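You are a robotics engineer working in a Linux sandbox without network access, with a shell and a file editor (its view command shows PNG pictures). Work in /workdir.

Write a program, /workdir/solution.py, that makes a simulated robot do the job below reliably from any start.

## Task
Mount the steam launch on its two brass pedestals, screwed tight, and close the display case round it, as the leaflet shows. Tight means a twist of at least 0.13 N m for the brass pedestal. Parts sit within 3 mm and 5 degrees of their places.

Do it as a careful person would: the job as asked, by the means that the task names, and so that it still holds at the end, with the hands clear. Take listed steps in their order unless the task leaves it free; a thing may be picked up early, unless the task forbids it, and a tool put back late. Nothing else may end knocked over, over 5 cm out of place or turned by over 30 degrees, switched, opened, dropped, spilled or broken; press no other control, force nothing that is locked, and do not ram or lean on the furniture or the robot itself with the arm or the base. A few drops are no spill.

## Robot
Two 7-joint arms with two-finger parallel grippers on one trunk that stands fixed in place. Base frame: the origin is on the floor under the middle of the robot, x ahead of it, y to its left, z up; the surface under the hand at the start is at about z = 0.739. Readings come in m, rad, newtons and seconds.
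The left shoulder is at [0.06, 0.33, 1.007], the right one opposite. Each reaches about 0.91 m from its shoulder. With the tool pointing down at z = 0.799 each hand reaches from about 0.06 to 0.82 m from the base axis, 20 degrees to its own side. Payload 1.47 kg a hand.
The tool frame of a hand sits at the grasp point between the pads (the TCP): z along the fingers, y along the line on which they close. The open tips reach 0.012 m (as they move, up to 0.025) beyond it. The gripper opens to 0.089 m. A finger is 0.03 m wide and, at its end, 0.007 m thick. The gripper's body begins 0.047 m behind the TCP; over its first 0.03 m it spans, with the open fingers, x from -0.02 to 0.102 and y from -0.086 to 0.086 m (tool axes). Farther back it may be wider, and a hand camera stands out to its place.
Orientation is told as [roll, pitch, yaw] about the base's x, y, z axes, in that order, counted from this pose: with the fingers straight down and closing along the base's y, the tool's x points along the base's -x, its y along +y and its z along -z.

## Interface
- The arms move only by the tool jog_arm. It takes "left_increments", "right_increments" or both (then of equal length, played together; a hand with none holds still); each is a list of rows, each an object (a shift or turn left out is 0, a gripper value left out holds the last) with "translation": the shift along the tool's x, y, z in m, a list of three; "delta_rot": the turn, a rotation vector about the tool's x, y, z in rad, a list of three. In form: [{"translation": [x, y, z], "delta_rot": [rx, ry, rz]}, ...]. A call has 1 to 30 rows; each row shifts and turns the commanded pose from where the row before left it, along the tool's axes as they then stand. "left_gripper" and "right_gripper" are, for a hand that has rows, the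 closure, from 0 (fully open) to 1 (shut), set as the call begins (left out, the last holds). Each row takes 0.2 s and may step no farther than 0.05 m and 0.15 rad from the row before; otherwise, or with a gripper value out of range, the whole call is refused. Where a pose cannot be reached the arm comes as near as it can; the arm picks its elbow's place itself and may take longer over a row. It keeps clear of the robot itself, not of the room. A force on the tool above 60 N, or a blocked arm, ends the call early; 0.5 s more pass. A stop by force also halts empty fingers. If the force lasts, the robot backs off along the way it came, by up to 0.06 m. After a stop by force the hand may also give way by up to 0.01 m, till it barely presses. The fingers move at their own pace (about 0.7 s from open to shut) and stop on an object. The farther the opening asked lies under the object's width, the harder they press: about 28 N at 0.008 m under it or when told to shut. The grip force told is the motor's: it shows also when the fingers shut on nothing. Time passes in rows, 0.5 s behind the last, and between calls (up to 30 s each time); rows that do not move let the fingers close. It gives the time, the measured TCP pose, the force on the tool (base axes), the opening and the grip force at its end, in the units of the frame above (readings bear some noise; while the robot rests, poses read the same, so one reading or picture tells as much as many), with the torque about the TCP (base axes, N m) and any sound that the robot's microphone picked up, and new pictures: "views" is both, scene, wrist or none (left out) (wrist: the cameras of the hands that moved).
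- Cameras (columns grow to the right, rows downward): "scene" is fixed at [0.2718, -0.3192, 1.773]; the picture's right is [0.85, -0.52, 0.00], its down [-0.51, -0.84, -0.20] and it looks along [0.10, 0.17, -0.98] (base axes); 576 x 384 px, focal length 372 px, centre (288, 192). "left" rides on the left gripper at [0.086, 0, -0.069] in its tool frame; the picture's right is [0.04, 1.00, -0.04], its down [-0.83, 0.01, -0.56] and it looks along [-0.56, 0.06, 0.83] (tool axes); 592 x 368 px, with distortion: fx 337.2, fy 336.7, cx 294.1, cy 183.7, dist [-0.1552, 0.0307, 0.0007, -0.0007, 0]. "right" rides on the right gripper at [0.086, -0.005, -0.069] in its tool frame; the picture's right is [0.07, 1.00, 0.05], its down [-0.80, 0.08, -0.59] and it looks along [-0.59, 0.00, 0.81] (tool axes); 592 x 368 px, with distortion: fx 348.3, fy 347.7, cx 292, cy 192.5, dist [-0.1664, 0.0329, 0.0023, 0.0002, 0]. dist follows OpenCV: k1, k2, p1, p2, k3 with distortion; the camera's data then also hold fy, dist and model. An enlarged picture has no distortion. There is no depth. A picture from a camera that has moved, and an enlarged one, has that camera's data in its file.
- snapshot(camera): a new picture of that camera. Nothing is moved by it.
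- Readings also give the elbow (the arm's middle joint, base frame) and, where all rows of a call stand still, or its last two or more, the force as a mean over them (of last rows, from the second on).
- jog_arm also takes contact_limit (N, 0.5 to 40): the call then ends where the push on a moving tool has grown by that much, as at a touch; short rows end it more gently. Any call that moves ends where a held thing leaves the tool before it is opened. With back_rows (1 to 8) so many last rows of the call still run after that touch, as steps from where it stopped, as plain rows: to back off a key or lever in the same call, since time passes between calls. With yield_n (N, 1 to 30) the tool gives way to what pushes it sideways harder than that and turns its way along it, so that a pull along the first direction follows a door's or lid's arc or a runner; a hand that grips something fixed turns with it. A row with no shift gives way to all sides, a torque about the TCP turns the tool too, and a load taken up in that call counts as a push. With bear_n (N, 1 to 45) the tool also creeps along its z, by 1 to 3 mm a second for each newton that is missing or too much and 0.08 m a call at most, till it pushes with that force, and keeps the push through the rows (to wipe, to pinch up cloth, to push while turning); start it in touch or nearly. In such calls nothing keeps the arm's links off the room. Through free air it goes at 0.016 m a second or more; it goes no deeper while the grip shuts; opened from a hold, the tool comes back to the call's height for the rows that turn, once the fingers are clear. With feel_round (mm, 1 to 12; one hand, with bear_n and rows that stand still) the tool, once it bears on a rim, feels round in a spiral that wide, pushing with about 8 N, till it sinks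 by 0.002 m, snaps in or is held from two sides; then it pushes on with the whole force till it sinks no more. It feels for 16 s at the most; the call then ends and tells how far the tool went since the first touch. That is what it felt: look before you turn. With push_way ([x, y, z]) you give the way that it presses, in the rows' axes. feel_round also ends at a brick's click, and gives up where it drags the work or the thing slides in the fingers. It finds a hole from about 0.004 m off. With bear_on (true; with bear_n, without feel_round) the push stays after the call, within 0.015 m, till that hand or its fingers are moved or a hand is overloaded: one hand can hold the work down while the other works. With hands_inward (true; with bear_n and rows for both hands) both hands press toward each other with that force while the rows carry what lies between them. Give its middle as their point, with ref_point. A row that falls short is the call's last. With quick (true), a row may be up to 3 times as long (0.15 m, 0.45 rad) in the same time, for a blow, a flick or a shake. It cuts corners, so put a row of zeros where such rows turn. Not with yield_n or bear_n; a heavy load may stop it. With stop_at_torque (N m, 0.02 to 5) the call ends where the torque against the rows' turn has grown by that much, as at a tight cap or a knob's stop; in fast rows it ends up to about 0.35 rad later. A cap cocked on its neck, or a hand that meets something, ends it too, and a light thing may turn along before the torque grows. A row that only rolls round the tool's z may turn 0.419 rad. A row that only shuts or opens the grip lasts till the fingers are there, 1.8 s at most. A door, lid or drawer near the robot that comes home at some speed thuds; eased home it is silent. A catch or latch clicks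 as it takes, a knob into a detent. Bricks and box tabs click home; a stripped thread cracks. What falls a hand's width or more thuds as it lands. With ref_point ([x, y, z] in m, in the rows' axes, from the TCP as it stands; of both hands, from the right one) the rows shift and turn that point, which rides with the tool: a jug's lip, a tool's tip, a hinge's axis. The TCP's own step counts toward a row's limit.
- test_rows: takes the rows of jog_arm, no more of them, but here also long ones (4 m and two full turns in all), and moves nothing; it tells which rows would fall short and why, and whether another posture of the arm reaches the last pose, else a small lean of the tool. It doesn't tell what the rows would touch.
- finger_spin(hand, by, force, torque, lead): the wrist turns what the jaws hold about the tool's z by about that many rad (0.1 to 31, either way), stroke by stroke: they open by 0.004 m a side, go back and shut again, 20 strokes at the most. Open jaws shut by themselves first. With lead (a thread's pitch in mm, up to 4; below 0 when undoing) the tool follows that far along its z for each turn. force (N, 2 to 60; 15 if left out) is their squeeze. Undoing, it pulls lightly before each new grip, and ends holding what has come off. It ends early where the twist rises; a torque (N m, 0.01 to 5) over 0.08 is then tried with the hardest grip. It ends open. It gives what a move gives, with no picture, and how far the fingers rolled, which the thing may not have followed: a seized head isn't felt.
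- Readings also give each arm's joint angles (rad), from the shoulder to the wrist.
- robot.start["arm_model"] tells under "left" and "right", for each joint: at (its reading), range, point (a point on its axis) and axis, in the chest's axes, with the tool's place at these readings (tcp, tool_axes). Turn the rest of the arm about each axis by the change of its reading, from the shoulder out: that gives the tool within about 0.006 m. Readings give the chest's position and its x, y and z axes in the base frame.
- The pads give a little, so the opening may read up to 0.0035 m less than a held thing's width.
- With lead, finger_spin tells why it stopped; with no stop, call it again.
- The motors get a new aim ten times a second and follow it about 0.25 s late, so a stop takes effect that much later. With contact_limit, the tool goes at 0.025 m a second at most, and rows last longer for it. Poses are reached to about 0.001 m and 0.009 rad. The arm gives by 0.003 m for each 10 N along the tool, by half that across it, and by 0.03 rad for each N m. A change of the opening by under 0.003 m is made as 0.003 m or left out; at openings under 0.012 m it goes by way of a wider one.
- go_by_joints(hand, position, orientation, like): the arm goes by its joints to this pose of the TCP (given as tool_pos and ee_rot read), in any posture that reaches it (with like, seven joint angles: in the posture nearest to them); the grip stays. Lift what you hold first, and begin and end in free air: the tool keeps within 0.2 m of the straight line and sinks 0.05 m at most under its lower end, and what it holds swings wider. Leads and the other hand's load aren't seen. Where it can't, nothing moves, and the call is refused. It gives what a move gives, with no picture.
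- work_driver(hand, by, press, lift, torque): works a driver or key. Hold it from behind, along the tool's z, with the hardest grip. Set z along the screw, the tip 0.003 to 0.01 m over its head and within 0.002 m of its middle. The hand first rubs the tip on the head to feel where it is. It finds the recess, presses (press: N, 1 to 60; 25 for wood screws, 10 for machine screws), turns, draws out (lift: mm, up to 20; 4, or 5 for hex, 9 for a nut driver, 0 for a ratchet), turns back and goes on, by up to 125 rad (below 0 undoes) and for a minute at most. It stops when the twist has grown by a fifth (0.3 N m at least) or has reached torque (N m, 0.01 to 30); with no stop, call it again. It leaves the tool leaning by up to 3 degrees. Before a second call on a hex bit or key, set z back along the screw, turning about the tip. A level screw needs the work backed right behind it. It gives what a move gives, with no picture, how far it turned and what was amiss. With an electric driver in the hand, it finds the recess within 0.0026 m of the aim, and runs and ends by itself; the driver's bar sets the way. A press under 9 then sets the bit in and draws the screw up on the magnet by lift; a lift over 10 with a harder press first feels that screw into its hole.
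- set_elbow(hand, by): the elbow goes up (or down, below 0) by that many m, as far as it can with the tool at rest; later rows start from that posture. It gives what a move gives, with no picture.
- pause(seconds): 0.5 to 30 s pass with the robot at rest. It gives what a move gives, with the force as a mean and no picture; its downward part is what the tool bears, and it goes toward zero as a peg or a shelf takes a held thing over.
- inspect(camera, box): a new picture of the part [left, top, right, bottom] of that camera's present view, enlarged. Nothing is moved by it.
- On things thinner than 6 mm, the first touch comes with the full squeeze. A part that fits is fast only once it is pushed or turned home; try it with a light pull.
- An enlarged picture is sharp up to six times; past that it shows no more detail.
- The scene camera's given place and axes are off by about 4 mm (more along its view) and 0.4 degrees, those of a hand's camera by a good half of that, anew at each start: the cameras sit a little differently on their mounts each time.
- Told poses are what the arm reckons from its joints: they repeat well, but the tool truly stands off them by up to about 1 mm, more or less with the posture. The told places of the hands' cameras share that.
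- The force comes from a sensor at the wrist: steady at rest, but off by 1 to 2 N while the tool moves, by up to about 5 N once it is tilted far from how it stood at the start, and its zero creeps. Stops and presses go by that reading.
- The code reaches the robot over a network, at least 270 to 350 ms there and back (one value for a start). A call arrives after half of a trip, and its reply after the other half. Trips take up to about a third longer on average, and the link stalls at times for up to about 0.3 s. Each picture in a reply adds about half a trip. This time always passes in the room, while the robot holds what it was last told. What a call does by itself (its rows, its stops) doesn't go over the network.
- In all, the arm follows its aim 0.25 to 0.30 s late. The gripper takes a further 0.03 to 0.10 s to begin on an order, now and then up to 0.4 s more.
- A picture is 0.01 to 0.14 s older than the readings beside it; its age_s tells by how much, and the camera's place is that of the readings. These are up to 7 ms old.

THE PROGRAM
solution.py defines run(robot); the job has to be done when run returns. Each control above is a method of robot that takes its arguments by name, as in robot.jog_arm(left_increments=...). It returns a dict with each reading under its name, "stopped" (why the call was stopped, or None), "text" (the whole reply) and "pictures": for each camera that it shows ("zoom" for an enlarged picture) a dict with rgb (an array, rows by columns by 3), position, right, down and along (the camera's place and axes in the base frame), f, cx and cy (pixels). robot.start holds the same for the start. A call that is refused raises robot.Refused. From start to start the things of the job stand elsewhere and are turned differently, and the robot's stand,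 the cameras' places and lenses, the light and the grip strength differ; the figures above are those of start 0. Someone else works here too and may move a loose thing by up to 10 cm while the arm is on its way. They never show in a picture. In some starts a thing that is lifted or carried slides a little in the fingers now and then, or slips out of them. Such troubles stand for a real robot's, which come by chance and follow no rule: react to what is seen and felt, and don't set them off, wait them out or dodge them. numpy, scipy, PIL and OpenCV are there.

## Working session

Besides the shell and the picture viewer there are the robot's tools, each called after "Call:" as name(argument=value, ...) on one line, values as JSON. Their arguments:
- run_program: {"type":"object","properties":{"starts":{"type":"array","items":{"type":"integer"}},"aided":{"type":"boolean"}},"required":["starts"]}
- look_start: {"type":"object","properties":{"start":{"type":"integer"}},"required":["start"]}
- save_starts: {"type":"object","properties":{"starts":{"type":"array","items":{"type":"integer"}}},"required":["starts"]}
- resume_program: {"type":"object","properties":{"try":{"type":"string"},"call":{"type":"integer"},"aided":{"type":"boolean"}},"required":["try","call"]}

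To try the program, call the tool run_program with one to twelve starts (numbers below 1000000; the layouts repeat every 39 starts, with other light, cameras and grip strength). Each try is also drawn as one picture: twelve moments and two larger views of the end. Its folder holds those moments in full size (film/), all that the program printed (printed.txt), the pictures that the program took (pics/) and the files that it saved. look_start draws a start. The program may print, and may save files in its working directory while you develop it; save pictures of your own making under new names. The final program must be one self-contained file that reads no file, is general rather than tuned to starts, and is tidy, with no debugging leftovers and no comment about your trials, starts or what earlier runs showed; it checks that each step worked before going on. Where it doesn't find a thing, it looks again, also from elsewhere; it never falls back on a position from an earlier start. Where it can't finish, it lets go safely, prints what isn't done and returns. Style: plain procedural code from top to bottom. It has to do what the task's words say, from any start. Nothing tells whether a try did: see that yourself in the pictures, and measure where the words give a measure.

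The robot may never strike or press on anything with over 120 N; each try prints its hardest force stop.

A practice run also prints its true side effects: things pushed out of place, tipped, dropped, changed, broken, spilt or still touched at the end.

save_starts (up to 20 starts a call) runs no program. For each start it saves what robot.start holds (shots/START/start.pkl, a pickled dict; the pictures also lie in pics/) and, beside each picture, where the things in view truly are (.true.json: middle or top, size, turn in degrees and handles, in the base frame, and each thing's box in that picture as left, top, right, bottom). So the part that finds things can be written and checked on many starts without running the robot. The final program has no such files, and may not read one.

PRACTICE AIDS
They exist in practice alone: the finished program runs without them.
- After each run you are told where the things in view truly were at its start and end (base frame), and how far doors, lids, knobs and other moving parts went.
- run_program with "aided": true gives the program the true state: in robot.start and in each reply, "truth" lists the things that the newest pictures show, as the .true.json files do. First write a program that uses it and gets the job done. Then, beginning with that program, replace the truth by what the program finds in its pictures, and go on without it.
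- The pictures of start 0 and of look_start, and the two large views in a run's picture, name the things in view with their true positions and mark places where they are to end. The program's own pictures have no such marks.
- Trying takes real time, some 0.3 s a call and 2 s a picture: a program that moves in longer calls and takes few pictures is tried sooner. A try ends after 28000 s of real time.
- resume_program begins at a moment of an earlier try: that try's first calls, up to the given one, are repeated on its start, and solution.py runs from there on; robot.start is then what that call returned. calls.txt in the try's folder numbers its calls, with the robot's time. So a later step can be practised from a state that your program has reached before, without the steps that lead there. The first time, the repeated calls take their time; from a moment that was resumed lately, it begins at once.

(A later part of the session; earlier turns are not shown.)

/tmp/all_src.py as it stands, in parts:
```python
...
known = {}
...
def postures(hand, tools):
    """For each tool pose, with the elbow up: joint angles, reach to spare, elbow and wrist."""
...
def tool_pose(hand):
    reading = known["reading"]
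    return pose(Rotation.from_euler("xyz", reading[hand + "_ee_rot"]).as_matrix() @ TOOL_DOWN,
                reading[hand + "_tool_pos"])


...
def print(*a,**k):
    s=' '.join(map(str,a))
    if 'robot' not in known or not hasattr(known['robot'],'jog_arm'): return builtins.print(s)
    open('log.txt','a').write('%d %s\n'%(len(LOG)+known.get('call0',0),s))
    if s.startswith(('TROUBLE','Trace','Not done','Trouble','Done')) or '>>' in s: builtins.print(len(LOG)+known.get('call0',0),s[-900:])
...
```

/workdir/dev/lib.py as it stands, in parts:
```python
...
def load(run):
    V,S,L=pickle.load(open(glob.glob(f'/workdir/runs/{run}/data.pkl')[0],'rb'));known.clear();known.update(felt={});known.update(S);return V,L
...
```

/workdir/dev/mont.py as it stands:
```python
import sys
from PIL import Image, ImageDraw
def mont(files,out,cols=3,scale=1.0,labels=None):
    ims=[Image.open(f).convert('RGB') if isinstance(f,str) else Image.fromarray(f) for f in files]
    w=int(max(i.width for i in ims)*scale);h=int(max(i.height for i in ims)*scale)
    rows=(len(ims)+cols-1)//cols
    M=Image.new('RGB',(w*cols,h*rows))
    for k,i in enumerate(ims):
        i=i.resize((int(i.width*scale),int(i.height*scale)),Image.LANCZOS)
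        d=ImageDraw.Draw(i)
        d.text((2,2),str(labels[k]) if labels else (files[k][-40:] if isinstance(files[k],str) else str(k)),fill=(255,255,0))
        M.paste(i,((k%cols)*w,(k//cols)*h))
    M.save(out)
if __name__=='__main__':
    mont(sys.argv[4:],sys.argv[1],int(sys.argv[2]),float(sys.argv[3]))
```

Call:
run_program(starts=[1,2,4,7,10,11,12,13], aided=true)

```text
start 1: the program ran to its end; ended at 1563 s after 637 calls; force stops 0; side effects: long pane is still touched; picture: runs/028_start1/film.png
truly, at the start (base frame, m): display case base middle [0.571, -0.05, 0.828], turned -96.0 degrees; model steam launch middle [0.438, 0.121, 0.783], turned -138.0 degrees; display case lid middle [0.516, -0.354, 0.777], turned 77.0 degrees; long pane middle [0.615, 0.268, 0.821], turned -13.0 degrees; short pane middle [0.662, 0.174, 0.821], turned -13.0 degrees; long pane middle [0.607, 0.235, 0.821], turned -13.0 degrees; short pane middle [0.654, 0.14, 0.821], turned -13.0 degrees; brass pedestal middle [0.433, -0.128, 0.773], turned 105.0 degrees; brass pedestal middle [0.405, -0.306, 0.773], turned 68.0 degrees; display case project board middle [0.524, -0.039, 0.766], turned -103.0 degrees
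truly, at the end (base frame, m): display case base middle [0.573, -0.049, 0.828], turned -96.0 degrees; model steam launch middle [0.573, -0.049, 0.838], turned -96.0 degrees; display case lid middle [0.516, -0.354, 0.777], turned 77.0 degrees; long pane middle [0.274, 0.529, 1.015], turned -180.0 degrees; short pane middle [0.586, 0.078, 0.838], turned -6.0 degrees; long pane middle [0.623, -0.055, 0.838], turned 84.0 degrees; short pane middle [0.56, -0.177, 0.838], turned -6.0 degrees; brass pedestal middle [0.569, -0.092, 0.797], turned -163.0 degrees; brass pedestal middle [0.578, -0.006, 0.797], turned -106.0 degrees; display case project board middle [0.525, -0.039, 0.766], turned -103.0 degrees; display case leaflet middle [0.815, -0.142, 0.882], turned -99.0 degrees
119 Trouble: the pedestal 1 slipped out of the fingers
156 Trouble: the pedestal 2 slipped out of the fingers
467 Trouble: the long pane 1 slipped out of the fingers
497 Trouble: the base has moved
508 Trouble: the base has moved
531 Trouble: the long pane 1 slipped out of the fingers
561 Trouble: the base has moved
572 Trouble: the base has moved
603 Trouble: the long pane 1 slipped out of the fingers
637 Trouble: the base has moved

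start 2: the program ran to its end; ended at 1210 s after 530 calls; force stops 0; side effects: none; picture: runs/028_start2/film.png
truly, at the start (base frame, m): display case base middle [0.517, 0.122, 0.809], turned -81.0 degrees; model steam launch middle [0.278, 0.094, 0.771], turned 105.0 degrees; display case lid middle [0.43, -0.168, 0.759], turned -174.0 degrees; long pane middle [0.454, 0.421, 0.802], turned 3.0 degrees; short pane middle [0.523, 0.344, 0.802], turned 3.0 degrees; long pane middle [0.455, 0.387, 0.802], turned 3.0 degrees; short pane middle [0.524, 0.312, 0.802], turned 3.0 degrees; brass pedestal middle [0.316, 0.241, 0.756], turned 74.0 degrees; brass pedestal middle [0.363, -0.027, 0.759], turned 153.0 degrees; display case project board middle [0.45, 0.108, 0.749], turned -87.0 degrees
truly, at the end (base frame, m): display case base middle [0.52, 0.12, 0.809], turned -82.0 degrees; model steam launch middle [0.52, 0.12, 0.819], turned -82.0 degrees; display case lid middle [0.519, 0.121, 0.884], turned -82.0 degrees; long pane middle [0.568, 0.127, 0.819], turned -82.0 degrees; short pane middle [0.538, -0.003, 0.819], turned 8.0 degrees; long pane middle [0.472, 0.113, 0.819], turned -82.0 degrees; short pane middle [0.502, 0.244, 0.819], turned 9.0 degrees; brass pedestal middle [0.514, 0.162, 0.78], turned -96.0 degrees
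77    [77] >> heard: thud
77 Trouble: the pedestal 1 slipped out of the fingers
326 Trouble: the short pane 1 slipped out of the fingers
348 Trouble: the short pane 1 slipped out of the fingers
530 Done

start 4: the program ran to its end; ended at 733 s after 309 calls; force stops 0; side effects: plinth is still touched; picture: runs/028_start4/film.png
truly, at the start (base frame, m): display case base middle [0.552, 0.135, 0.824], turned -99.0 degrees; model steam launch middle [0.363, 0.029, 0.795], turned -96.0 degrees; display case lid middle [0.597, -0.212, 0.771], turned 107.0 degrees; long pane middle [0.521, 0.453, 0.817], turned 1.0 degrees; short pane middle [0.592, 0.371, 0.817], turned 1.0 degrees; long pane middle [0.521, 0.418, 0.817], turned 1.0 degrees; short pane middle [0.593, 0.335, 0.817], turned 1.0 degrees; brass pedestal middle [0.35, 0.251, 0.767], turned -23.0 degrees; brass pedestal middle [0.462, -0.192, 0.767], turned -17.0 degrees; display case project board middle [0.509, 0.122, 0.76], turned -89.0 degrees
truly, at the end (base frame, m): display case base middle [0.551, 0.135, 0.824], turned -98.0 degrees; model steam launch middle [0.363, 0.029, 0.795], turned -96.0 degrees; display case lid middle [0.597, -0.212, 0.771], turned 107.0 degrees; long pane middle [0.521, 0.453, 0.817], turned 1.0 degrees; short pane middle [0.592, 0.371, 0.817], turned 1.0 degrees; long pane middle [0.521, 0.418, 0.817], turned 1.0 degrees; short pane middle [0.593, 0.336, 0.817], turned 1.0 degrees; brass pedestal middle [0.558, 0.179, 0.793], turned -48.0 degrees; brass pedestal middle [0.514, -0.028, 0.766], turned 75.0 degrees; display case project board middle [0.509, 0.122, 0.76], turned -89.0 degrees; display case leaflet middle [0.834, 0.214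, 0.876], turned -86.0 degrees
  [265] >> hardest press of base, trunk or arm so far: 65 N
267    [267] >> hardest press of base, trunk or arm so far: 65 N
268    [268] >> hardest press of base, trunk or arm so far: 65 N
269    [269] >> hardest press of base, trunk or arm so far: 65 N
269 Trouble: something is in the way to the pedestal 1
270    [270] >> hardest press of base, trunk or arm so far: 65 N
271    [271] >> hardest press of base, trunk or arm so far: 65 N
272    [272] >> hardest press of base, trunk or arm so far: 65 N
273    [273] >> hardest press of base, trunk or arm so far: 65 N
274    [274] >> hardest press of base, trunk or arm so far: 65 N
276    [276] >> hardest press of base, trunk or arm so far: 65 N
277    [277] >> hardest press of base, trunk or arm so far: 65 N
279    [279] >> hardest press of base, trunk or arm so far: 65 N
280    [280] >> hardest press of base, trunk or arm so far: 65 N
282    [282] >> hardest press of base, trunk or arm so far: 65 N
283    [283] >> hardest press of base, trunk or arm so far: 65 N
284    [284] >> hardest press of base, trunk or arm so far: 65 N
286    [286] >> hardest press of base, trunk or arm so far: 65 N
287    [287] >> hardest press of base, trunk or arm so far: 65 N
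288    [288] >> hardest press of base, trunk or arm so far: 65 N
289    [289] >> hardest press of base, trunk or arm so far: 65 N
289 Trouble: something is in the way to the pedestal 1
290    [290] >> hardest press of base, trunk or arm so far: 65 N
291    [291] >> hardest press of base, trunk or arm so far: 65 N
292    [292] >> hardest press of base, trunk or arm so far: 65 N
293    [293] >> hardest press of base, trunk or arm so far: 65 N
294    [294] >> hardest press of base, trunk or arm so far: 65 N
296    [296] >> hardest press of base, trunk or arm so far: 65 N
297    [297] >> hardest press of base, trunk or arm so far: 65 N
299    [299] >> hardest press of base, trunk or arm so far: 65 N
300    [300] >> hardest press of base, trunk or arm so far: 65 N
302    [302] >> hardest press of base, trunk or arm so far: 65 N
303    [303] >> hardest press of base, trunk or arm so far: 65 N
304    [304] >> hardest press of base, trunk or arm so far: 65 N
306    [306] >> hardest press of base, trunk or arm so far: 65 N
307    [307] >> hardest press of base, trunk or arm so far: 65 N
308    [308] >> hardest press of base, trunk or arm so far: 65 N
309    [309] >> hardest press of base, trunk or arm so far: 65 N
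309 Trouble: something is in the way to the pedestal 1

start 7: the program ran to its end; ended at 1479 s after 594 calls; force stops 0; side effects: none; picture: runs/028_start7/film.png
truly, at the start (base frame, m): display case base middle [0.554, 0.054, 0.828], turned -91.0 degrees; model steam launch middle [0.372, 0.19, 0.799], turned 53.0 degrees; display case lid middle [0.398, -0.242, 0.775], turned 147.0 degrees; long pane middle [0.556, 0.36, 0.82], turned -9.0 degrees; short pane middle [0.61, 0.267, 0.82], turned -9.0 degrees; long pane middle [0.55, 0.326, 0.82], turned -9.0 degrees; short pane middle [0.605, 0.233, 0.82], turned -9.0 degrees; brass pedestal middle [0.321, -0.057, 0.771], turned 49.0 degrees; brass pedestal middle [0.406, -0.117, 0.771], turned 3.0 degrees; display case project board middle [0.485, 0.041, 0.764], turned -99.0 degrees; display case leaflet middle [0.791, -0.04, 0.88], turned -90.0 degrees
truly, at the end (base frame, m): display case base middle [0.554, 0.054, 0.828], turned -92.0 degrees; model steam launch middle [0.372, 0.19, 0.799], turned 53.0 degrees; display case lid middle [0.398, -0.242, 0.775], turned 147.0 degrees; long pane middle [0.556, 0.359, 0.82], turned -9.0 degrees; short pane middle [0.611, 0.268, 0.82], turned -9.0 degrees; long pane middle [0.55, 0.325, 0.82], turned -9.0 degrees; short pane middle [0.605, 0.234, 0.82], turned -9.0 degrees; brass pedestal middle [0.075, -0.212, 0.062], turned -108.0 degrees; brass pedestal middle [0.552, 0.01, 0.796], turned 66.0 degrees; blue club t-shirt middle [0.797, 0.531, 0.787], its own corners (two of the hem, then the upper outer ends) [[0.811, 0.611, 0.753], [0.82, 0.533, 0.753], [0.697, 0.527, 0.753], [0.877, 0.582, 0.754]], the middle of its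 top edge [0.733, 0.446, 0.753], 17% lying open; laundry basket middle [0.788, 0.541, 0.795], turned 173.0 degrees; display case project board middle [0.485, 0.041, 0.764], turned -99.0 degrees
167 Trouble: the pedestal 2 slipped out of the fingers
168    [168] >> heard: thud
225 Trouble: the pedestal 2 is not to be found
283 Trouble: the pedestal 2 is not to be found
343 Trouble: the pedestal 2 is not to be found
407 Trouble: the pedestal 2 is not to be found
472 Trouble: the pedestal 2 is not to be found
535 Trouble: the pedestal 2 is not to be found
594 Trouble: the pedestal 2 is not to be found

start 10: the program ran to its end; ended at 954 s after 425 calls; force stops 0; side effects: none; picture: runs/028_start10/film.png
truly, at the start (base frame, m): display case base middle [0.571, 0.063, 0.82], turned 123.0 degrees; model steam launch middle [0.395, 0.087, 0.798], turned 102.0 degrees; display case lid middle [0.58, -0.245, 0.77], turned 26.0 degrees; long pane middle [0.442, 0.362, 0.813], turned 12.0 degrees; short pane middle [0.523, 0.298, 0.813], turned 12.0 degrees; long pane middle [0.449, 0.329, 0.813], turned 12.0 degrees; short pane middle [0.53, 0.265, 0.813], turned 12.0 degrees; brass pedestal middle [0.326, 0.123, 0.766], turned 46.0 degrees; brass pedestal middle [0.441, -0.194, 0.766], turned -70.0 degrees; display case project board middle [0.49, 0.05, 0.759], turned -78.0 degrees; display case leaflet middle [0.779, 0.22, 0.876], turned -74.0 degrees
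truly, at the end (base frame, m): display case base middle [0.571, 0.062, 0.82], turned 122.0 degrees; model steam launch middle [0.571, 0.062, 0.831], turned 122.0 degrees; display case lid middle [0.571, 0.062, 0.896], turned -58.0 degrees; long pane middle [0.529, 0.037, 0.83], turned -58.0 degrees; short pane middle [0.504, 0.169, 0.83], turned 32.0 degrees; long pane middle [0.612, 0.089, 0.83], turned -58.0 degrees; short pane middle [0.638, -0.045, 0.83], turned -148.0 degrees; brass pedestal middle [0.548, 0.098, 0.79], turned 27.0 degrees; brass pedestal middle [0.593, 0.026, 0.79], turned -73.0 degrees; blue club t-shirt middle [0.617, 0.628, 0.782], its own corners (two of the hem, then the upper outer ends) [[0.604, 0.707, 0.749], [0.638, 0.637, 0.748], [0.525, 0.59, 0.748], [0.675, 0.703, 0.75]], the middle of its top edge [0.586, 0.526, 0.749], 17% lying open; laundry basket middle [0.605, 0.634, 0.787], turned -167.0 degrees
256 Trouble: the short pane 1 slipped out of the fingers
425 Done

start 11: the program ran to its end; ended at 1038 s after 461 calls; force stops 0; side effects: none; picture: runs/028_start11/film.png
truly, at the start (base frame, m): display case base middle [0.519, 0.045, 0.816], turned 51.0 degrees; model steam launch middle [0.334, 0.13, 0.786], turned 66.0 degrees; display case lid middle [0.475, -0.287, 0.763], turned -95.0 degrees; long pane middle [0.504, 0.373, 0.808], turned -4.0 degrees; short pane middle [0.567, 0.284, 0.808], turned -4.0 degrees; long pane middle [0.501, 0.337, 0.808], turned -4.0 degrees; short pane middle [0.565, 0.248, 0.808], turned -4.0 degrees; brass pedestal middle [0.298, -0.031, 0.759], turned -72.0 degrees; brass pedestal middle [0.375, -0.106, 0.762], turned -67.0 degrees; display case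 project board middle [0.462, 0.043, 0.751], turned -94.0 degrees; display case leaflet middle [0.787, 0.025, 0.867], turned -89.0 degrees
truly, at the end (base frame, m): display case base middle [0.52, 0.044, 0.816], turned 51.0 degrees; model steam launch middle [0.52, 0.044, 0.826], turned 51.0 degrees; display case lid middle [0.519, 0.044, 0.895], turned -129.0 degrees; long pane middle [0.48, 0.077, 0.826], turned -129.0 degrees; short pane middle [0.604, 0.148, 0.826], turned -39.0 degrees; long pane middle [0.56, 0.012, 0.826], turned 51.0 degrees; short pane middle [0.436, -0.059, 0.826], turned -39.0 degrees; brass pedestal middle [0.492, 0.01, 0.784], turned 129.0 degrees; brass pedestal middle [0.548, 0.079, 0.784], turned -72.0 degrees
79 Trouble: the pedestal 1 has moved
461 Done

start 12: the program ran to its end; ended at 653 s after 275 calls; force stops 0; side effects: none; picture: runs/028_start12/film.png
truly, at the start (base frame, m): display case base middle [0.649, 0.063, 0.819], turned -94.0 degrees; model steam launch middle [0.524, 0.019, 0.773], turned 61.0 degrees; display case lid middle [0.485, -0.253, 0.767], turned -2.0 degrees; long pane middle [0.626, 0.384, 0.812], turned -5.0 degrees; short pane middle [0.686, 0.295, 0.812], turned -5.0 degrees; long pane middle [0.623, 0.349, 0.812], turned -5.0 degrees; short pane middle [0.683, 0.261, 0.812], turned -5.0 degrees; brass pedestal middle [0.389, -0.014, 0.751], turned 87.0 degrees; brass pedestal middle [0.479, -0.099, 0.763], turned 93.0 degrees; display case project board middle [0.576, 0.061, 0.756], turned -95.0 degrees
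truly, at the end (base frame, m): display case base middle [0.648, 0.064, 0.819], turned -94.0 degrees; model steam launch middle [0.524, 0.02, 0.773], turned 61.0 degrees; display case lid middle [0.485, -0.253, 0.767], turned -2.0 degrees; long pane middle [0.626, 0.384, 0.812], turned -5.0 degrees; short pane middle [0.686, 0.296, 0.812], turned -5.0 degrees; long pane middle [0.623, 0.349, 0.812], turned -5.0 degrees; short pane middle [0.683, 0.261, 0.812], turned -5.0 degrees; brass pedestal middle [0.651, 0.108, 0.788], turned -174.0 degrees; brass pedestal middle [0.644, 0.021, 0.788], turned -35.0 degrees; display case project board middle [0.576, 0.061, 0.756], turned -95.0 degrees; display case leaflet middle [0.883, -0.022, 0.872], turned -101.0 degrees
247 Trouble: there is no way to carry the launch
251 Trouble: there is no way to carry the launch
255 Trouble: there is no way to carry the launch
259 Trouble: there is no way to carry the launch
263 Trouble: there is no way to carry the launch
267 Trouble: there is no way to carry the launch
271 Trouble: there is no way to carry the launch
275 Trouble: there is no way to carry the launch

start 13: the program ran to its end; ended at 913 s after 385 calls; force stops 0; side effects: none; picture: runs/028_start13/film.png
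truly, at the start (base frame, m): display case base middle [0.567, -0.042, 0.828], turned -85.0 degrees; model steam launch middle [0.411, 0.022, 0.805], turned 97.0 degrees; display case lid middle [0.587, -0.331, 0.776], turned -143.0 degrees; long pane middle [0.485, 0.299, 0.82], turned 7.0 degrees; short pane middle [0.562, 0.226, 0.82], turned 7.0 degrees; long pane middle [0.489, 0.264, 0.82], turned 7.0 degrees; short pane middle [0.566, 0.19, 0.82], turned 7.0 degrees; brass pedestal middle [0.364, -0.137, 0.772], turned 8.0 degrees; brass pedestal middle [0.436, -0.184, 0.775], turned 92.0 degrees; display case project board middle [0.505, -0.025, 0.765], turned -83.0 degrees
truly, at the end (base frame, m): display case base middle [0.569, -0.042, 0.828], turned -85.0 degrees; model steam launch middle [0.569, -0.042, 0.838], turned -85.0 degrees; display case lid middle [0.569, -0.043, 0.905], turned -85.0 degrees; long pane middle [0.519, -0.046, 0.838], turned -85.0 degrees; short pane middle [0.558, 0.087, 0.838], turned 5.0 degrees; long pane middle [0.619, -0.038, 0.838], turned 95.0 degrees; short pane middle [0.579, -0.171, 0.838], turned 5.0 degrees; brass pedestal middle [0.565, 0.001, 0.797], turned -16.0 degrees; brass pedestal middle [0.572, -0.086, 0.797], turned -13.0 degrees
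385 Done
```

```bash
cd /workdir/dev; ./lg 028_start1 440 640 | head -120
```

```text
441 watch base 0.9 [-0.45 -0.18 -0.07] mm [-0.1 0.1 0.4] mrad
441 in hand short pane 2 0.89 [-0.06 -0. 0.1 ] mm [-0. -1. -0.] mrad err [-0.1 0.6 0.4]
442 over [0.01 0.42 5.35] mm [-0. -0.5 -0.6] mrad
443 feel (0, 0, 0) [0.16 -0.07 -10.25] mm [-0. -0.5 -0.6] mrad [0. 0.2 -0.8] [-0.01, 0.1, 0.02]
449 down [0.46 -0.35 4.93] mm [-2. -0.5 -0.6] mrad [-1. 0.2 6.8] [0.07, 0.27, 0.04]
456 confirm short pane 2 0.87 1.0 [-0.13 -0.06 0.15] mm [-0. 2.4 -0.6] mrad
456 == checkpoint s2 call 456 t 1101.9 cpu 107
456 plan long pane 1 [('left', -0.06, 0.0), ('right', -2.27, 1.69)]
456 plan long pane 1 [('left', -0.41, 0.4), ('right', -2.27, 1.69)]
456 plan long pane 2 [('left', 0.0, 0.0)]
456 plan long pane 2 [('left', -0.41, 0.4)]
456 plan long pane 1 [('left', -0.41, 0.4), ('right', -2.27, 1.69)]
460 measure long pane 1 left 0.94 err [-0.1 0.4 -0.4] 1.0
460 plan long pane 1 [('left', -0.41, 0.4), ('right', -1.95, 1.69)]
462 glance long pane 1 0.91 [-0. -0.57 0. ] mm [0. -0. -0.] mrad err [-0.2 -0.2 -0.4]
465 grip long pane 1 left 2.9 2.91 [0.44 -0.05 -0.19] mm [3.6 -2.1 -0.2] mrad
467 [467] stop: stopped in row 4 (left hand): the held thing left the tool
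467 Trouble: the long pane 1 slipped out of the fingers
474 hunt long pane 1 0.59 [23. 285. 1.] 1.0
474 long pane 1 0.88
474 hunt long pane 2 0.24 [16. 319. 2.] 1.0
474 long pane 2 0.82
478 measure long pane 1 left 0.94 err [0. 0.5 -0.6] 1.0
478 plan long pane 1 [('left', -0.56, 0.4), ('right', -3.47, 1.49)]
482 measure long pane 1 left 0.92 err [0. 0.3 0.2] 1.0
482 plan long pane 1 [('left', -0.5, 0.4), ('right', -3.34, 1.49)]
484 glance long pane 1 0.91 [-0. -0.08 0. ] mm [-0. 0. 0.] mrad err [-0. 0.2 0.2]
487 grip long pane 1 left 2.9 2.91 [0.33 0.15 0.14] mm [1.3 -7.5 -0.9] mrad
490 glance base 0.49 [0.1 0.72 -0. ] mm [-0. 0. -0.5] mrad err [0.6 0.1 -0.1]
497 measure base right 0.91 err [0.1 0. -0.1] 1.0
497 Trouble: the base has moved
501 glance base 0.51 [0.33 0.15 -0. ] mm [-0. 0. -3.2] mrad err [0.2 -0.3 -0.1]
508 measure base right 0.91 err [0.3 0.2 -0.1] 1.0
508 Trouble: the base has moved
521 plan long pane 1 [('left', -0.45, 0.4), ('right', -2.24, 1.69)]
525 measure long pane 1 left 0.91 err [-0.2 0.3 -0.2] 1.0
525 plan long pane 1 [('left', -0.64, 0.4)]
527 glance long pane 1 0.88 [-0. -0.33 0. ] mm [0. -0. -0.] mrad err [-0.2 -0. -0.2]
530 grip long pane 1 left 2.9 2.91 [-0.25 0.54 -0.85] mm [-1.3 -0.4 -4. ] mrad
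531 [531] stop: stopped in row 4 (left hand): the held thing left the tool
531 Trouble: the long pane 1 slipped out of the fingers
538 hunt long pane 1 0.61 [17. 285. 2.] 1.0
538 long pane 1 0.91
538 hunt long pane 2 0.44 [17. 319. 4.] 1.0
538 long pane 2 0.83
542 measure long pane 1 left 0.93 err [-0.6 0.4 -0. ] 0.999
542 plan long pane 1 [('left', -0.63, 0.4)]
546 measure long pane 1 left 0.93 err [-0.2 0.6 -0.6] 0.999
546 plan long pane 1 [('left', -0.69, 0.4)]
548 glance long pane 1 0.91 [-0. -0.56 0. ] mm [-0. 0. -0.] mrad err [-0.4 0.1 -0.6]
551 grip long pane 1 left 2.9 2.91 [-0.3 0.23 -0.46] mm [-4.3 1.2 -2.1] mrad
554 glance base 0.48 [6.81 3.06 0. ] mm [0. -0. -35.4] mrad err [2.6 -6.9 -0.1]
561 measure base right 0.92 err [0.2 0.2 -0.1] 1.0
561 Trouble: the base has moved
565 glance base 0.49 [1.04 2.86 0. ] mm [-0. 0. -26.] mrad err [3. -1.1 -0.1]
572 measure base right 0.89 err [0.2 0.1 -0.1] 1.0
572 Trouble: the base has moved
582 plan long pane 1 [('left', -0.54, 0.4), ('right', -2.71, 1.69)]
586 measure long pane 1 left 0.64 err [6.4 -6.9 18.4] 0.986
586 plan long pane 1 [('left', -0.54, 0.4)]
588 glance long pane 1 0.48 [-0. -0.59 -0. ] mm [0. 0. -0.] mrad err [6.3 -7.4 18.5]
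591 grip long pane 1 left 3.6 2.91 [-0.59 -1.09 -0.47] mm [0.7 4.6 -7.6] mrad
594 glance base 0.79 [0.1 0.62 -0. ] mm [0. 0. -2.8] mrad err [0.8 -0.1 -0.1]
594 watch ((0.68), array([0.51, -0.12, 1.1 ]))
598 watch base 0.81 [-0.04 -0.88 0.21] mm [1.1 0.9 2.6] mrad
598 in hand long pane 1 0.74 [-7.7 0. -20.09] mm [0. 31.6 -0. ] mrad err [0.7 3.3 -0.1]
601 watch base 0.88 [0.11 -0.94 0.09] mm [-0.5 -0.8 3.2] mrad
601 in hand long pane 1 0.83 [-3.4 -0. 0.36] mm [0. 1.4 -0. ] mrad err [1. 0.3 0.1]
602 over [0.57 0.15 5.32] mm [1.9 -1.4 4.8] mrad
603 [603] stop: stopped in row 4 (left hand): the held thing left the tool
603 Trouble: the long pane 1 slipped out of the fingers
613 hunt long pane 1 0.56 [19. 320. 2.] 1.0
613 long pane 1 0.84
613 hunt long pane 2 0.0 [15. 318. 2.] 1.0
613 long pane 2 0.84
617 measure long pane 1 left 0.94 err [-0.6 0.5 0.1] 1.0
617 plan long pane 1 [('left', -0.84, 0.4)]
621 measure long pane 1 left 0.95 err [0. 0.6 -0.3] 1.0
621 plan long pane 1 [('left', -0.81, 0.4)]
623 glance long pane 1 0.91 [-0. -0.36 0. ] mm [-0. 0. -0.] mrad err [-0. 0.3 -0.3]
626 grip long pane 1 left 2.9 2.91 [0.15 0.39 -0.69] mm [-1.6 1.4 -0.7] mrad
629 glance base 0.51 [0.07 -0.3 -0. ] mm [0. 0. 0.2] mrad err [0.5 -0.1 -0.1]
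637 measure base right 0.92 err [0.3 0.2 -0.1] 1.0
637 Trouble: the base has moved
637 == checkpoint end call 637 t 1561.9 cpu 156
```

```bash
cd /workdir/dev; ./lg 028_start4 55 310 "hardest" | head -120
```

```text
57 touch 0.45 0.98 1.0468 [-1.68 -0.46 0.98 0.4 1.37 3.36 -2.79]
57 hunt lid 0.21 [80. -337. 1.] 1.0
57 rough lid 0.97 [-0.68 0.82 -0. ] mm [0. 0. 4.3] mrad
57 hunt launch 0.37 [-155. -90. -6.] 1.0
57 rough launch 0.95 [-1.72 4.3 7.75] mm [39.6 -2.2 -8.6] mrad
57 hunt pedestal 1 0.82 [-60. -328. 12.] 0.17
57 hunt pedestal 2 0.72 [-154. 146. 7.] 0.42
59 plate 0.4838351
65 hunt long pane 1 0.55 [18. 295. 1.] 1.0
65 long pane 1 0.94
65 hunt long pane 2 0.42 [18. 331. 1.] 1.0
65 long pane 2 0.87
65 hunt short pane 1 0.65 [88. 212. 3.] 1.0
65 short pane 1 0.88
65 hunt short pane 2 0.26 [88. 248. 3.] 1.0
65 short pane 2 0.9
65 == checkpoint survey call 65 t 136.6 cpu 25
71 measure pedestal 1 right 0.96 err [-0.1 1.2 -0.6] 0.005
71 plan pedestal 1 [('left', -0.71, 0.0), ('right', -0.67, 0.0)]
76 glance pedestal 1 0.97 [0.1 0.58 -0.17] mm [0. -0. -0.] mrad err [-0.3 1.1 -0. ]
79 grip pedestal 1 right 25.2 24.98 [-0.01 -0.46 -0.51] mm [4.7 3.7 -1.6] mrad
83 [83] stop: stopped in row 9 (right hand): the arm was blocked (forearm on something outside)
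83 [83] >> the right forearm leant on something, up to 65 N
83 Trouble: the right hand was stopped on its way
83 sector right -3.14190225161001 3.141592653589793
85 [85] stop: stopped in row 9 (right hand): the held thing left the tool
85 [85] >> heard: thud
85 Trouble: the pedestal 1 slipped out of the fingers
104 hunt pedestal 1 0.61 [14. -154. 8.] 0.34
113 measure pedestal 1 right 0.94 err [0.2 1.2 -0.1] -0.222
120 measure pedestal 2 left 0.95 err [0.2 -0.2 0.9] 0.002
120 plan pedestal 2 [('left', -0.76, 0.0), ('right', -1.59, 0.6)]
124 glance pedestal 2 0.93 [0.15 -0.25 -0.03] mm [-0. 0. 0.] mrad err [0.4 -0.2 0.7]
127 grip pedestal 2 left 24.8 24.98 [-0.4 0.04 -0.26] mm [7. -3.4 -1.3] mrad
134 hold pedestal 2 err [0.4 0.1 -0.1] []
136 down 0.97 [-0.8 -1.04 -1.17] mm [-3.6 -1.5 -1.2] mrad [-0.1 -0.5 1.6]
143 measure pedestal 2 left 0.9 err [0.2 0.3 0.2] 1.0
145 glance pedestal 2 0.92 [-0.13 0.09 -0.1 ] mm [0. -0. -0.] mrad err [0.1 0.3 0.1]
148 grip pedestal 2 left 24.8 24.98 [-0.25 -0.14 -0.38] mm [3.9 -4.4 -3.5] mrad
148 sector left 0.29980409305169187 3.141592653589793
151 glance base 0.91 [-0.22 -0.13 -0. ] mm [-0. -0. 0.5] mrad err [-0.5 0.6 0.9]
153 glance base 0.94 [0.09 -0.1 0. ] mm [-0. -0. -0.8] mrad err [-0.6 0.5 0.9]
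154 in hand pedestal 2 0.95 [-0.09 -0.08 -2.12] mm [3.8 2.9 -12.2] mrad err [-0.4 0.2 0.6]
156 on stud [0.2 -0.08 2.98] mm [4.1 -4.7 0. ] mrad [-2.6 1.2 5.7]
188 glance base 0.9 [0.91 -0.51 -0. ] mm [0. -0. 5.6] mrad err [-0.2 -0.3 0.9]
189 glance pedestal 2 0.94 [0.82 0.76 -0.12] mm [-0. 0. 17.6] mrad err [-0.8 0. 0. ]
190 == checkpoint p2 call 190 t 444.4 cpu 67
198 measure pedestal 1 right 0.96 err [0.1 1.2 -0.1] -0.223
198 plan pedestal 1 []
198 plan pedestal 1 [('left', -1.77, 1.32), ('right', -2.55, 2.02)]
206 glance pedestal 1 0.97 [-0.02 0.29 -0.18] mm [-0. -0. 0.] mrad err [0.2 1.2 0.2]
210 Trouble: something is in the way to the pedestal 1
219 measure pedestal 1 right 0.95 err [-0.1 1.2 -0.2] -0.221
219 plan pedestal 1 []
219 plan pedestal 1 [('left', -1.78, 1.32), ('right', -2.53, 2.02)]
226 glance pedestal 1 0.98 [0.19 0.01 -0.36] mm [-0. -0. 0.] mrad err [0.3 1. -0.1]
230 Trouble: something is in the way to the pedestal 1
239 measure pedestal 1 right 0.94 err [0.1 1. 0.1] -0.221
239 plan pedestal 1 []
239 plan pedestal 1 [('left', -1.75, 1.32), ('right', -2.5, 2.02)]
246 glance pedestal 1 0.98 [-0.02 0.16 -0.15] mm [-0. -0. 0.] mrad err [0.2 1. 0.3]
250 Trouble: something is in the way to the pedestal 1
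259 measure pedestal 1 right 0.94 err [-0. 1.4 -0.2] -0.221
259 plan pedestal 1 []
259 plan pedestal 1 [('left', -1.8, 1.32), ('right', -2.55, 2.02)]
266 glance pedestal 1 0.97 [0.21 0.13 -0.46] mm [-0. -0. -0.] mrad err [0.4 1.2 0. ]
269 Trouble: something is in the way to the pedestal 1
278 measure pedestal 1 right 0.96 err [0.1 1.4 -0.4] -0.221
278 plan pedestal 1 []
278 plan pedestal 1 [('left', -1.82, 1.32), ('right', -2.54, 2.02)]
285 glance pedestal 1 0.99 [0.3 -0.03 -0.24] mm [-0. -0. 0.] mrad err [0.3 1.2 -0.3]
289 Trouble: something is in the way to the pedestal 1
298 measure pedestal 1 right 0.95 err [-0.1 1.1 0.3] -0.221
298 plan pedestal 1 []
298 plan pedestal 1 [('left', -1.74, 1.32), ('right', -2.47, 2.02)]
305 glance pedestal 1 0.99 [0.16 -0.27 -0.19] mm [-0. -0. 0.] mrad err [0.1 0.8 0.2]
309 Trouble: something is in the way to the pedestal 1
309 == checkpoint end call 309 t 732.8 cpu 105
```

```bash
cd /workdir/dev; cat > /tmp/a.py <<'E'
exec(open('/workdir/dev/lib.py').read())
V,L=load('028_start4')
for i in range(78,86):
    c,x,r=L[i];print(i+1,c,len(x.get('right_increments',[])),r.get('right_tool_pos'),r.get('right_elbow'),r.get('right_joint angles'),r['stopped'])
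    if 'right_tool_pos' in r:
        known['reading'].update(r); print('    want',postures('right',tool_pose('right'))[2],postures('right',tool_pose('right'))[0])
print(L[82][2]['text'])
for i in range(200,212):
    c,x,r=L[i];print(i+1,c,len(x.get('left_increments',[])),r.get('left_tool_pos'),r.get('left_elbow'),r.get('left_contact_force'),r['stopped'])
print(L[207][2]['text'][-700:])
print(L[209][2]['text'][-700:])
print(known['at']['board'])
E
python3 /tmp/a.py; ./lg 028_start7 155 230 | head -40
```

```text
162 glance pedestal 2 0.94 [0.41 0.44 -0.25] mm [-0. -0. -0.] mrad err [0.1 0.6 0.3]
165 grip pedestal 2 left 24.4 24.63 [-0.48 -0.25 0.76] mm [-0.6 1.3 3.1] mrad
167 [167] stop: stopped in row 12 (left hand): the held thing left the tool
167 Trouble: the pedestal 2 slipped out of the fingers
168 [168] >> heard: thud
181 hunt pedestal 2 0.05 [101. 364. -7.] 0.8
188 measure pedestal 2 left 0.37 err [85.3 325.8 -47.7] -0.314
201 hunt pedestal 2 0.08 [103. 359. -1.] 0.8
206 measure pedestal 2 left 0.31 err [83.6 333.2 -43. ] 0.127
219 hunt pedestal 2 0.07 [102. 363. -8.] 0.86
225 measure pedestal 2 left 0.29 err [80.6 337. -36.9] -0.085
225 Trouble: the pedestal 2 is not to be foundTraceback (most recent call last):
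  File "/tmp/a.py", line 1, in <module>
    exec(open('/workdir/dev/lib.py').read())
    ~~~~^^^^^^^^^^^^^^^^^^^^^^^^^^^^^^^^^^^^
  File "<string>", line 5, in <module>
ModuleNotFoundError: No module named 'mont'
```

View /workdir/runs/028_start4/film.png

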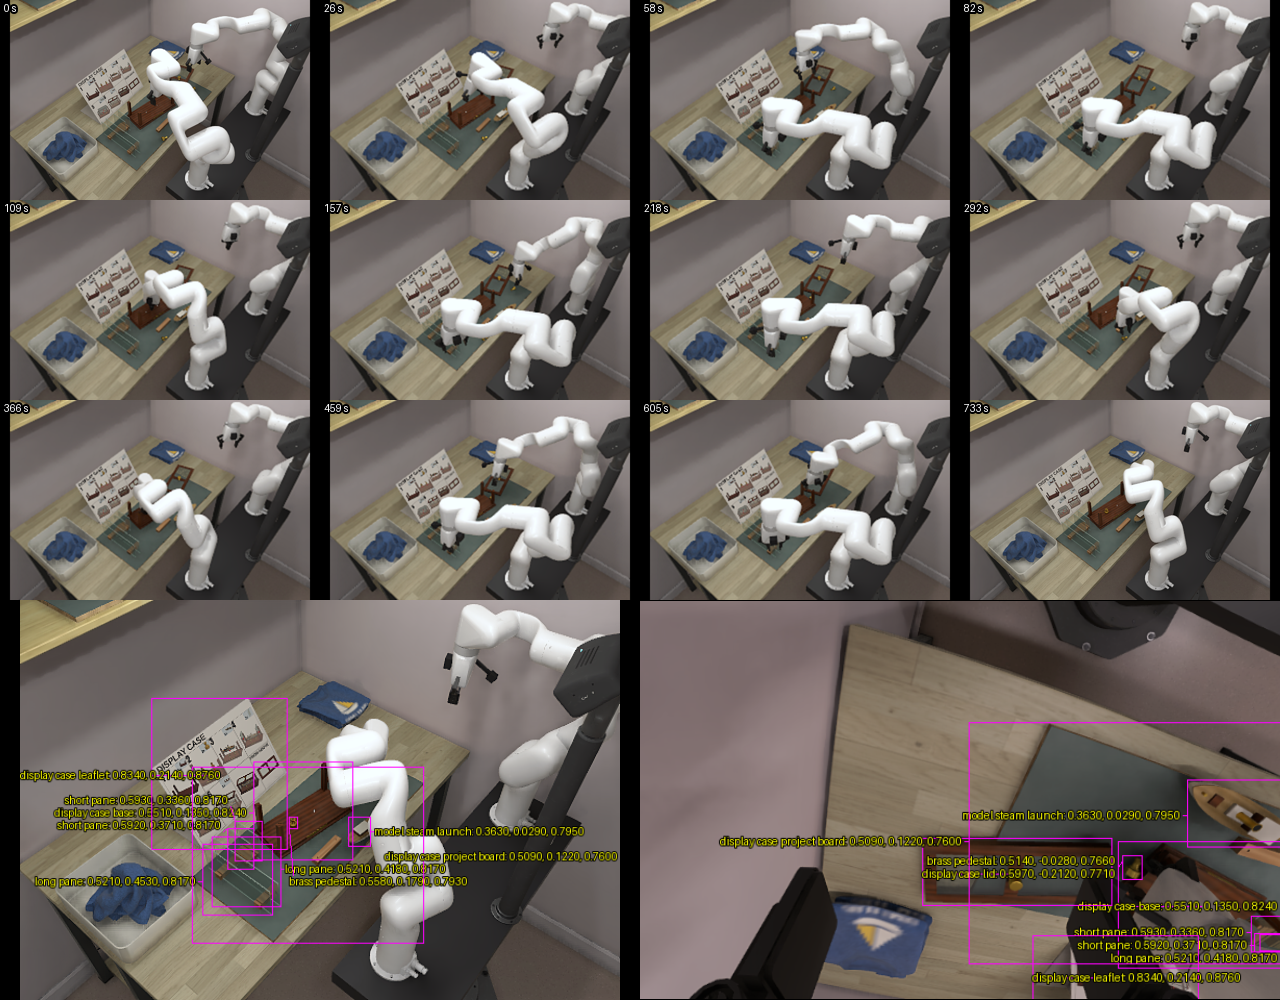

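```bash
cd /workdir/dev; cat > r <<'E'
#!/bin/bash
# run a python snippet from stdin with lib loaded
cd /workdir/dev; (echo "exec(open('/workdir/dev/lib.py').read())"; cat) > /workdir/dev/_snip$$.py; python3 /workdir/dev/_snip$$.py "$@"; rm /workdir/dev/_snip$$.py
E
chmod +x r; tail -n +2 /tmp/a.py | ./r
```

```text
79 jog_arm 2 [0.464, -0.1849, 0.7866] [0.217, -0.3132, 1.259] [-0.059, 0.4, 0.527, 2.122, -0.492, 1.011, -0.487] None
    want [[ 0.1945 -0.2664  1.2648]] [[ 0.4417  0.3456  0.      2.1377 -0.2707  0.9448 -0.6482]]
80 jog_arm 3 [0.464, -0.185, 0.8169] [0.1989, -0.313, 1.2701] [-0.075, 0.33, 0.55, 2.114, -0.438, 1.07, -0.534] None
    want [[ 0.179  -0.2732  1.2738]] [[ 0.4453  0.2811  0.      2.127  -0.2575  1.0159 -0.6686]]
81 jog_arm 11 [0.4549, -0.2122, 0.8312] [0.242, -0.3769, 1.2379] [-0.424, 0.534, 0.646, 1.883, 0.002, 1.379, -1.475] None
    want [[ 0.2315 -0.3052  1.249 ]] [[ 0.1432  0.4436  0.      1.8763  0.2625  1.4136 -1.6929]]
82 set_elbow 0 [0.4554, -0.2123, 0.8313] [0.2389, -0.3579, 1.2429] [-0.291, 0.494, 0.492, 1.88, 0.073, 1.382, -1.532] None
    want [[ 0.2319 -0.3051  1.2487]] [[ 0.1437  0.4453  0.      1.8731  0.2607  1.4154 -1.6894]]
83 jog_arm 11 [0.4447, -0.2162, 0.8349] [0.2302, -0.397, 1.2421] [-0.52, 0.501, 0.517, 1.997, 0.415, 1.356, -2.26] stopped in row 9 (right hand): the arm was blocked (forearm on something outside); the commanded pose is now the measured one
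    want [[ 0.2337 -0.3389  1.2485]] [[-0.0518  0.4463  0.      1.9784  0.5997  1.4565 -2.4109]]
84 jog_arm 3 [0.4448, -0.2161, 0.8652] [0.216, -0.3909, 1.2531] [-0.536, 0.438, 0.532, 1.986, 0.435, 1.422, -2.243] None
    want [[ 0.2195 -0.3389  1.2581]] [[-0.0565  0.3888  0.      1.9683  0.5932  1.515  -2.3771]]
85 jog_arm 9 [0.5014, -0.042, 0.9653] [0.2379, -0.3141, 1.2449] [-0.103, 0.497, 0.696, 1.515, 0.044, 1.468, -2.1] stopped in row 9 (right hand): the held thing left the tool; the commanded pose is now the measured one
    want [[ 0.21   -0.2605  1.2545]] [[ 0.4333  0.411   0.      1.504   0.3197  1.5116 -2.289 ]]
86 jog_arm 2 [0.5015, -0.0421, 0.9656] [0.237, -0.314, 1.2459] [-0.103, 0.496, 0.696, 1.515, 0.045, 1.468, -2.098] None
    want [[ 0.21   -0.2606  1.2546]] [[ 0.433   0.4107  0.      1.5035  0.3198  1.5121 -2.2882]]
time_s: 194.3
left_tool_pos: [0.2971, 0.5305, 1.0662]
left_ee_rot: [0.003, 0.002, 2.7]
left_contact_force: [-0.1, 0.3, -0.4]
left_wrist_torque: [-0.04, -0.01, 0.0]
left_grip_width: 0.0889
left_grasp_force: 0.1
left_joint angles: [-0.101, -0.649, -0.429, 2.267, -0.251, 1.482, -0.869]
left_elbow: [-0.081, 0.3381, 1.2687]
right_tool_pos: [0.4447, -0.2162, 0.8349]
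right_ee_rot: [-0.284, 0.862, -1.22]
right_contact_force: [-0.9, -0.1, 0.0]
right_wrist_torque: [-0.09, -0.13, -0.12]
right_grip_width: 0.0252
right_grasp_force: 27.7
right_joint angles: [-0.52, 0.501, 0.517, 1.997, 0.415, 1.356, -2.26]
right_elbow: [0.2302, -0.397, 1.2421]
right joints allow a turn about the tool's z of: [5.585, -1.92]
the right forearm leant on something, up to 65 N
chest position: [0.0001, 0.0001, 1.0069]
chest axes: [[1.0, 0.0, 0.0], [0.0, 1.0, 0.0], [0.0, 0.0, 1.0]]
hardest press of base, trunk or arm so far: 65 N
stops so far: 1
stopped in row 9 (right hand): the arm was blocked (forearm on something outside); the commanded pose is now the measured one
201 jog_arm 0 [0.3039, 0.5334, 1.067] [-0.0648, 0.324, 1.2769] [-0.1, 0.5, -0.6] None
202 set_elbow 0 [0.3038, 0.5334, 1.067] [-0.0661, 0.3241, 1.277] [0.0, 0.2, -0.5] None
203 jog_arm 9 [0.392, 0.2913, 0.961] [-0.0171, 0.3339, 1.295] [-0.1, 0.4, -0.7] None
204 jog_arm 9 [0.4797, 0.0512, 0.9442] [0.14, 0.28, 1.2891] [-0.1, 0.2, -0.6] None
205 jog_arm 8 [0.5092, -0.0303, 0.8195] [0.2258, 0.227, 1.2322] [0.2, 0.2, -0.4] None
206 inspect 0 None None None None
207 jog_arm 1 [0.5091, -0.0314, 0.8147] [0.228, 0.2259, 1.229] [-0.1, 0.1, -0.5] None
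208 jog_arm 7 [0.5091, -0.0315, 0.8094] [0.2301, 0.2241, 1.2278] [-0.2, -0.3, -0.2] stopped in row 3 (left hand): the force on the tool changed by as much as was asked; the commanded pose now lies on the row's line, as far along as the tool got
209 jog_arm 1 [0.5091, -0.0314, 0.8094] [0.23, 0.2238, 1.2271] [-0.2, 0.3, 1.6] None
210 jog_arm 1 [0.5092, -0.0315, 0.8094] [0.23, 0.2238, 1.2271] [-2.0, 2.0, 5.5] None
211 jog_arm 1 [0.5091, -0.0315, 0.8093] [0.23, 0.2238, 1.2271] [-0.1, -0.2, 0.4] None
212 jog_arm 2 [0.5092, -0.0316, 0.8094] [0.23, 0.224, 1.228] [-0.2, -0.3, -0.1] None
tool_pos: [0.365, -0.3913, 1.0669]
right_ee_rot: [0.0, 0.002, 0.302]
right_contact_force: [0.3, 0.3, 0.8]
right_wrist_torque: [-0.04, 0.04, -0.01]
right_grip_width: 0.0889
right_grasp_force: 0.1
right_joint angles: [0.19, -0.602, -0.283, 2.271, -0.159, 1.457, 2.815]
right_elbow: [-0.059, -0.3681, 1.2769]
left joints allow a turn about the tool's z of: [2.793, -4.363]
chest position: [0.0001, 0.0001, 1.0069]
chest axes: [[1.0, 0.0, 0.0], [0.0, 1.0, 0.0], [0.0, 0.0, 1.0]]
hardest press of base, trunk or arm so far: 65 N
stops so far: 1
stopped in row 3 (left hand): the force on the tool changed by as much as was asked; the commanded pose now lies on the row's line, as far along as the tool got
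ft_grip_width: 0.0403
left_grasp_force: 0.1
left_joint angles: [0.466, 0.569, 0.353, 1.785, -0.642, 0.895, -0.389]
left_elbow: [0.23, 0.2238, 1.2271]
right_tool_pos: [0.3649, -0.3912, 1.067]
right_ee_rot: [0.0, 0.002, 0.302]
right_contact_force: [0.2, 0.2, 0.8]
right_wrist_torque: [-0.03, 0.02, -0.02]
right_grip_width: 0.0889
right_grasp_force: 0.0
right_joint angles: [0.19, -0.602, -0.281, 2.271, -0.159, 1.457, 2.815]
right_elbow: [-0.059, -0.3681, 1.2769]
left joints allow a turn about the tool's z of: [2.793, -4.363]
chest position: [-0.0, 0.0001, 1.0069]
chest axes: [[1.0, 0.0, 0.0001], [0.0, 1.0, 0.0], [-0.0001, 0.0, 1.0]]
hardest press of base, trunk or arm so far: 65 N
stops so far: 1
[[ 0.9997 -0.0238  0.      0.5088]
 [ 0.0238  0.9997  0.      0.1224]
 [-0.     -0.      1.      0.7554]
 [ 0.      0.      0.      1.    ]]
```

```bash
cd /workdir/dev; cat carries.py; python3 carries.py 028 | cut -c1-220; python3 carries.py 027 | grep -i "lost\|slip" | cut -c1-220
```

```text
import sys;sys.path.insert(0,'/workdir/dev')
from lib import *
import re
for d in sorted(glob.glob('/workdir/runs/%s*'%sys.argv[1])):
    run=d.split('/')[-1];V,L=load(run);o=run[4:]+':';c0=known.get('call0',0)
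    for l in open(d+'/log.txt'):
        m=re.match(r'(\d+)    grip (.*) (left|right) ([\d.]+)',l)
        if not m: continue
        i=int(m[1])-1-c0;h=m[3];w=L[i][2][h+'_grip_width'];j=i
        ts=L[i][2]['time_s'];f=L[i][2][h+'_grasp_force']
        while j<len(L)-1 and abs(L[j][2].get(h+'_grip_width',w)-w)<.0022: j+=1
        r=L[j][2] if 'time_s' in L[j][2] else L[j-1][2];out=r.get(h+'_grip_width',w)<w-.002
        o+=' %s%s %ds'%(m[2][:2],m[2][-1] if m[2][-1] in '12' else '',r['time_s']-ts)+(' OUT(h%d)'%(1000*(r[h+'_tool_pos'][2]-L[i][2][h+'_tool_pos'][2])) if out else '')+','
    print(o,'F',f if 'f' in dir() else '')
start1: pe1 4s OUT(h45), pe2 4s OUT(h42), pe1 18s, pe1 29s, pe2 17s, pe2 19s, la 25s, sh1 33s, sh2 33s, lo1 3s OUT(h167), lo1 93s, lo1 2s OUT(h29), lo1 87s, lo1 26s OUT(h122), lo1 30s, F 25.4
start10: pe1 13s, pe1 26s, pe2 16s, pe2 24s, la 20s, sh1 1s OUT(h29), sh1 45s, sh2 32s, lo1 31s, lo2 33s, li 21s, F 28.0
start11: pe2 18s, pe2 33s, pe1 28s, la 25s, sh1 44s, sh2 37s, lo1 37s, lo2 39s, li 21s, F 27.5
start12: pe1 19s, pe1 37s, pe2 26s, pe2 23s, F 27.6
start13: pe1 22s, pe2 17s, pe2 27s, la 26s, sh1 41s, sh2 33s, lo1 52s, lo2 47s, li 20s, F 27.9
start2: pe1 3s OUT(h115), pe2 18s, pe1 17s, pe1 38s, la 42s, sh1 1s OUT(h29), sh1 1s OUT(h29), sh1 32s, sh2 33s, lo1 58s, lo2 48s, li 23s, F 28.0
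start4: pe1 14s OUT(h178), pe2 20s, pe2 13s, F 27.9
start7: pe1 16s, pe1 33s, pe2 5s OUT(h43), F 27.7
```

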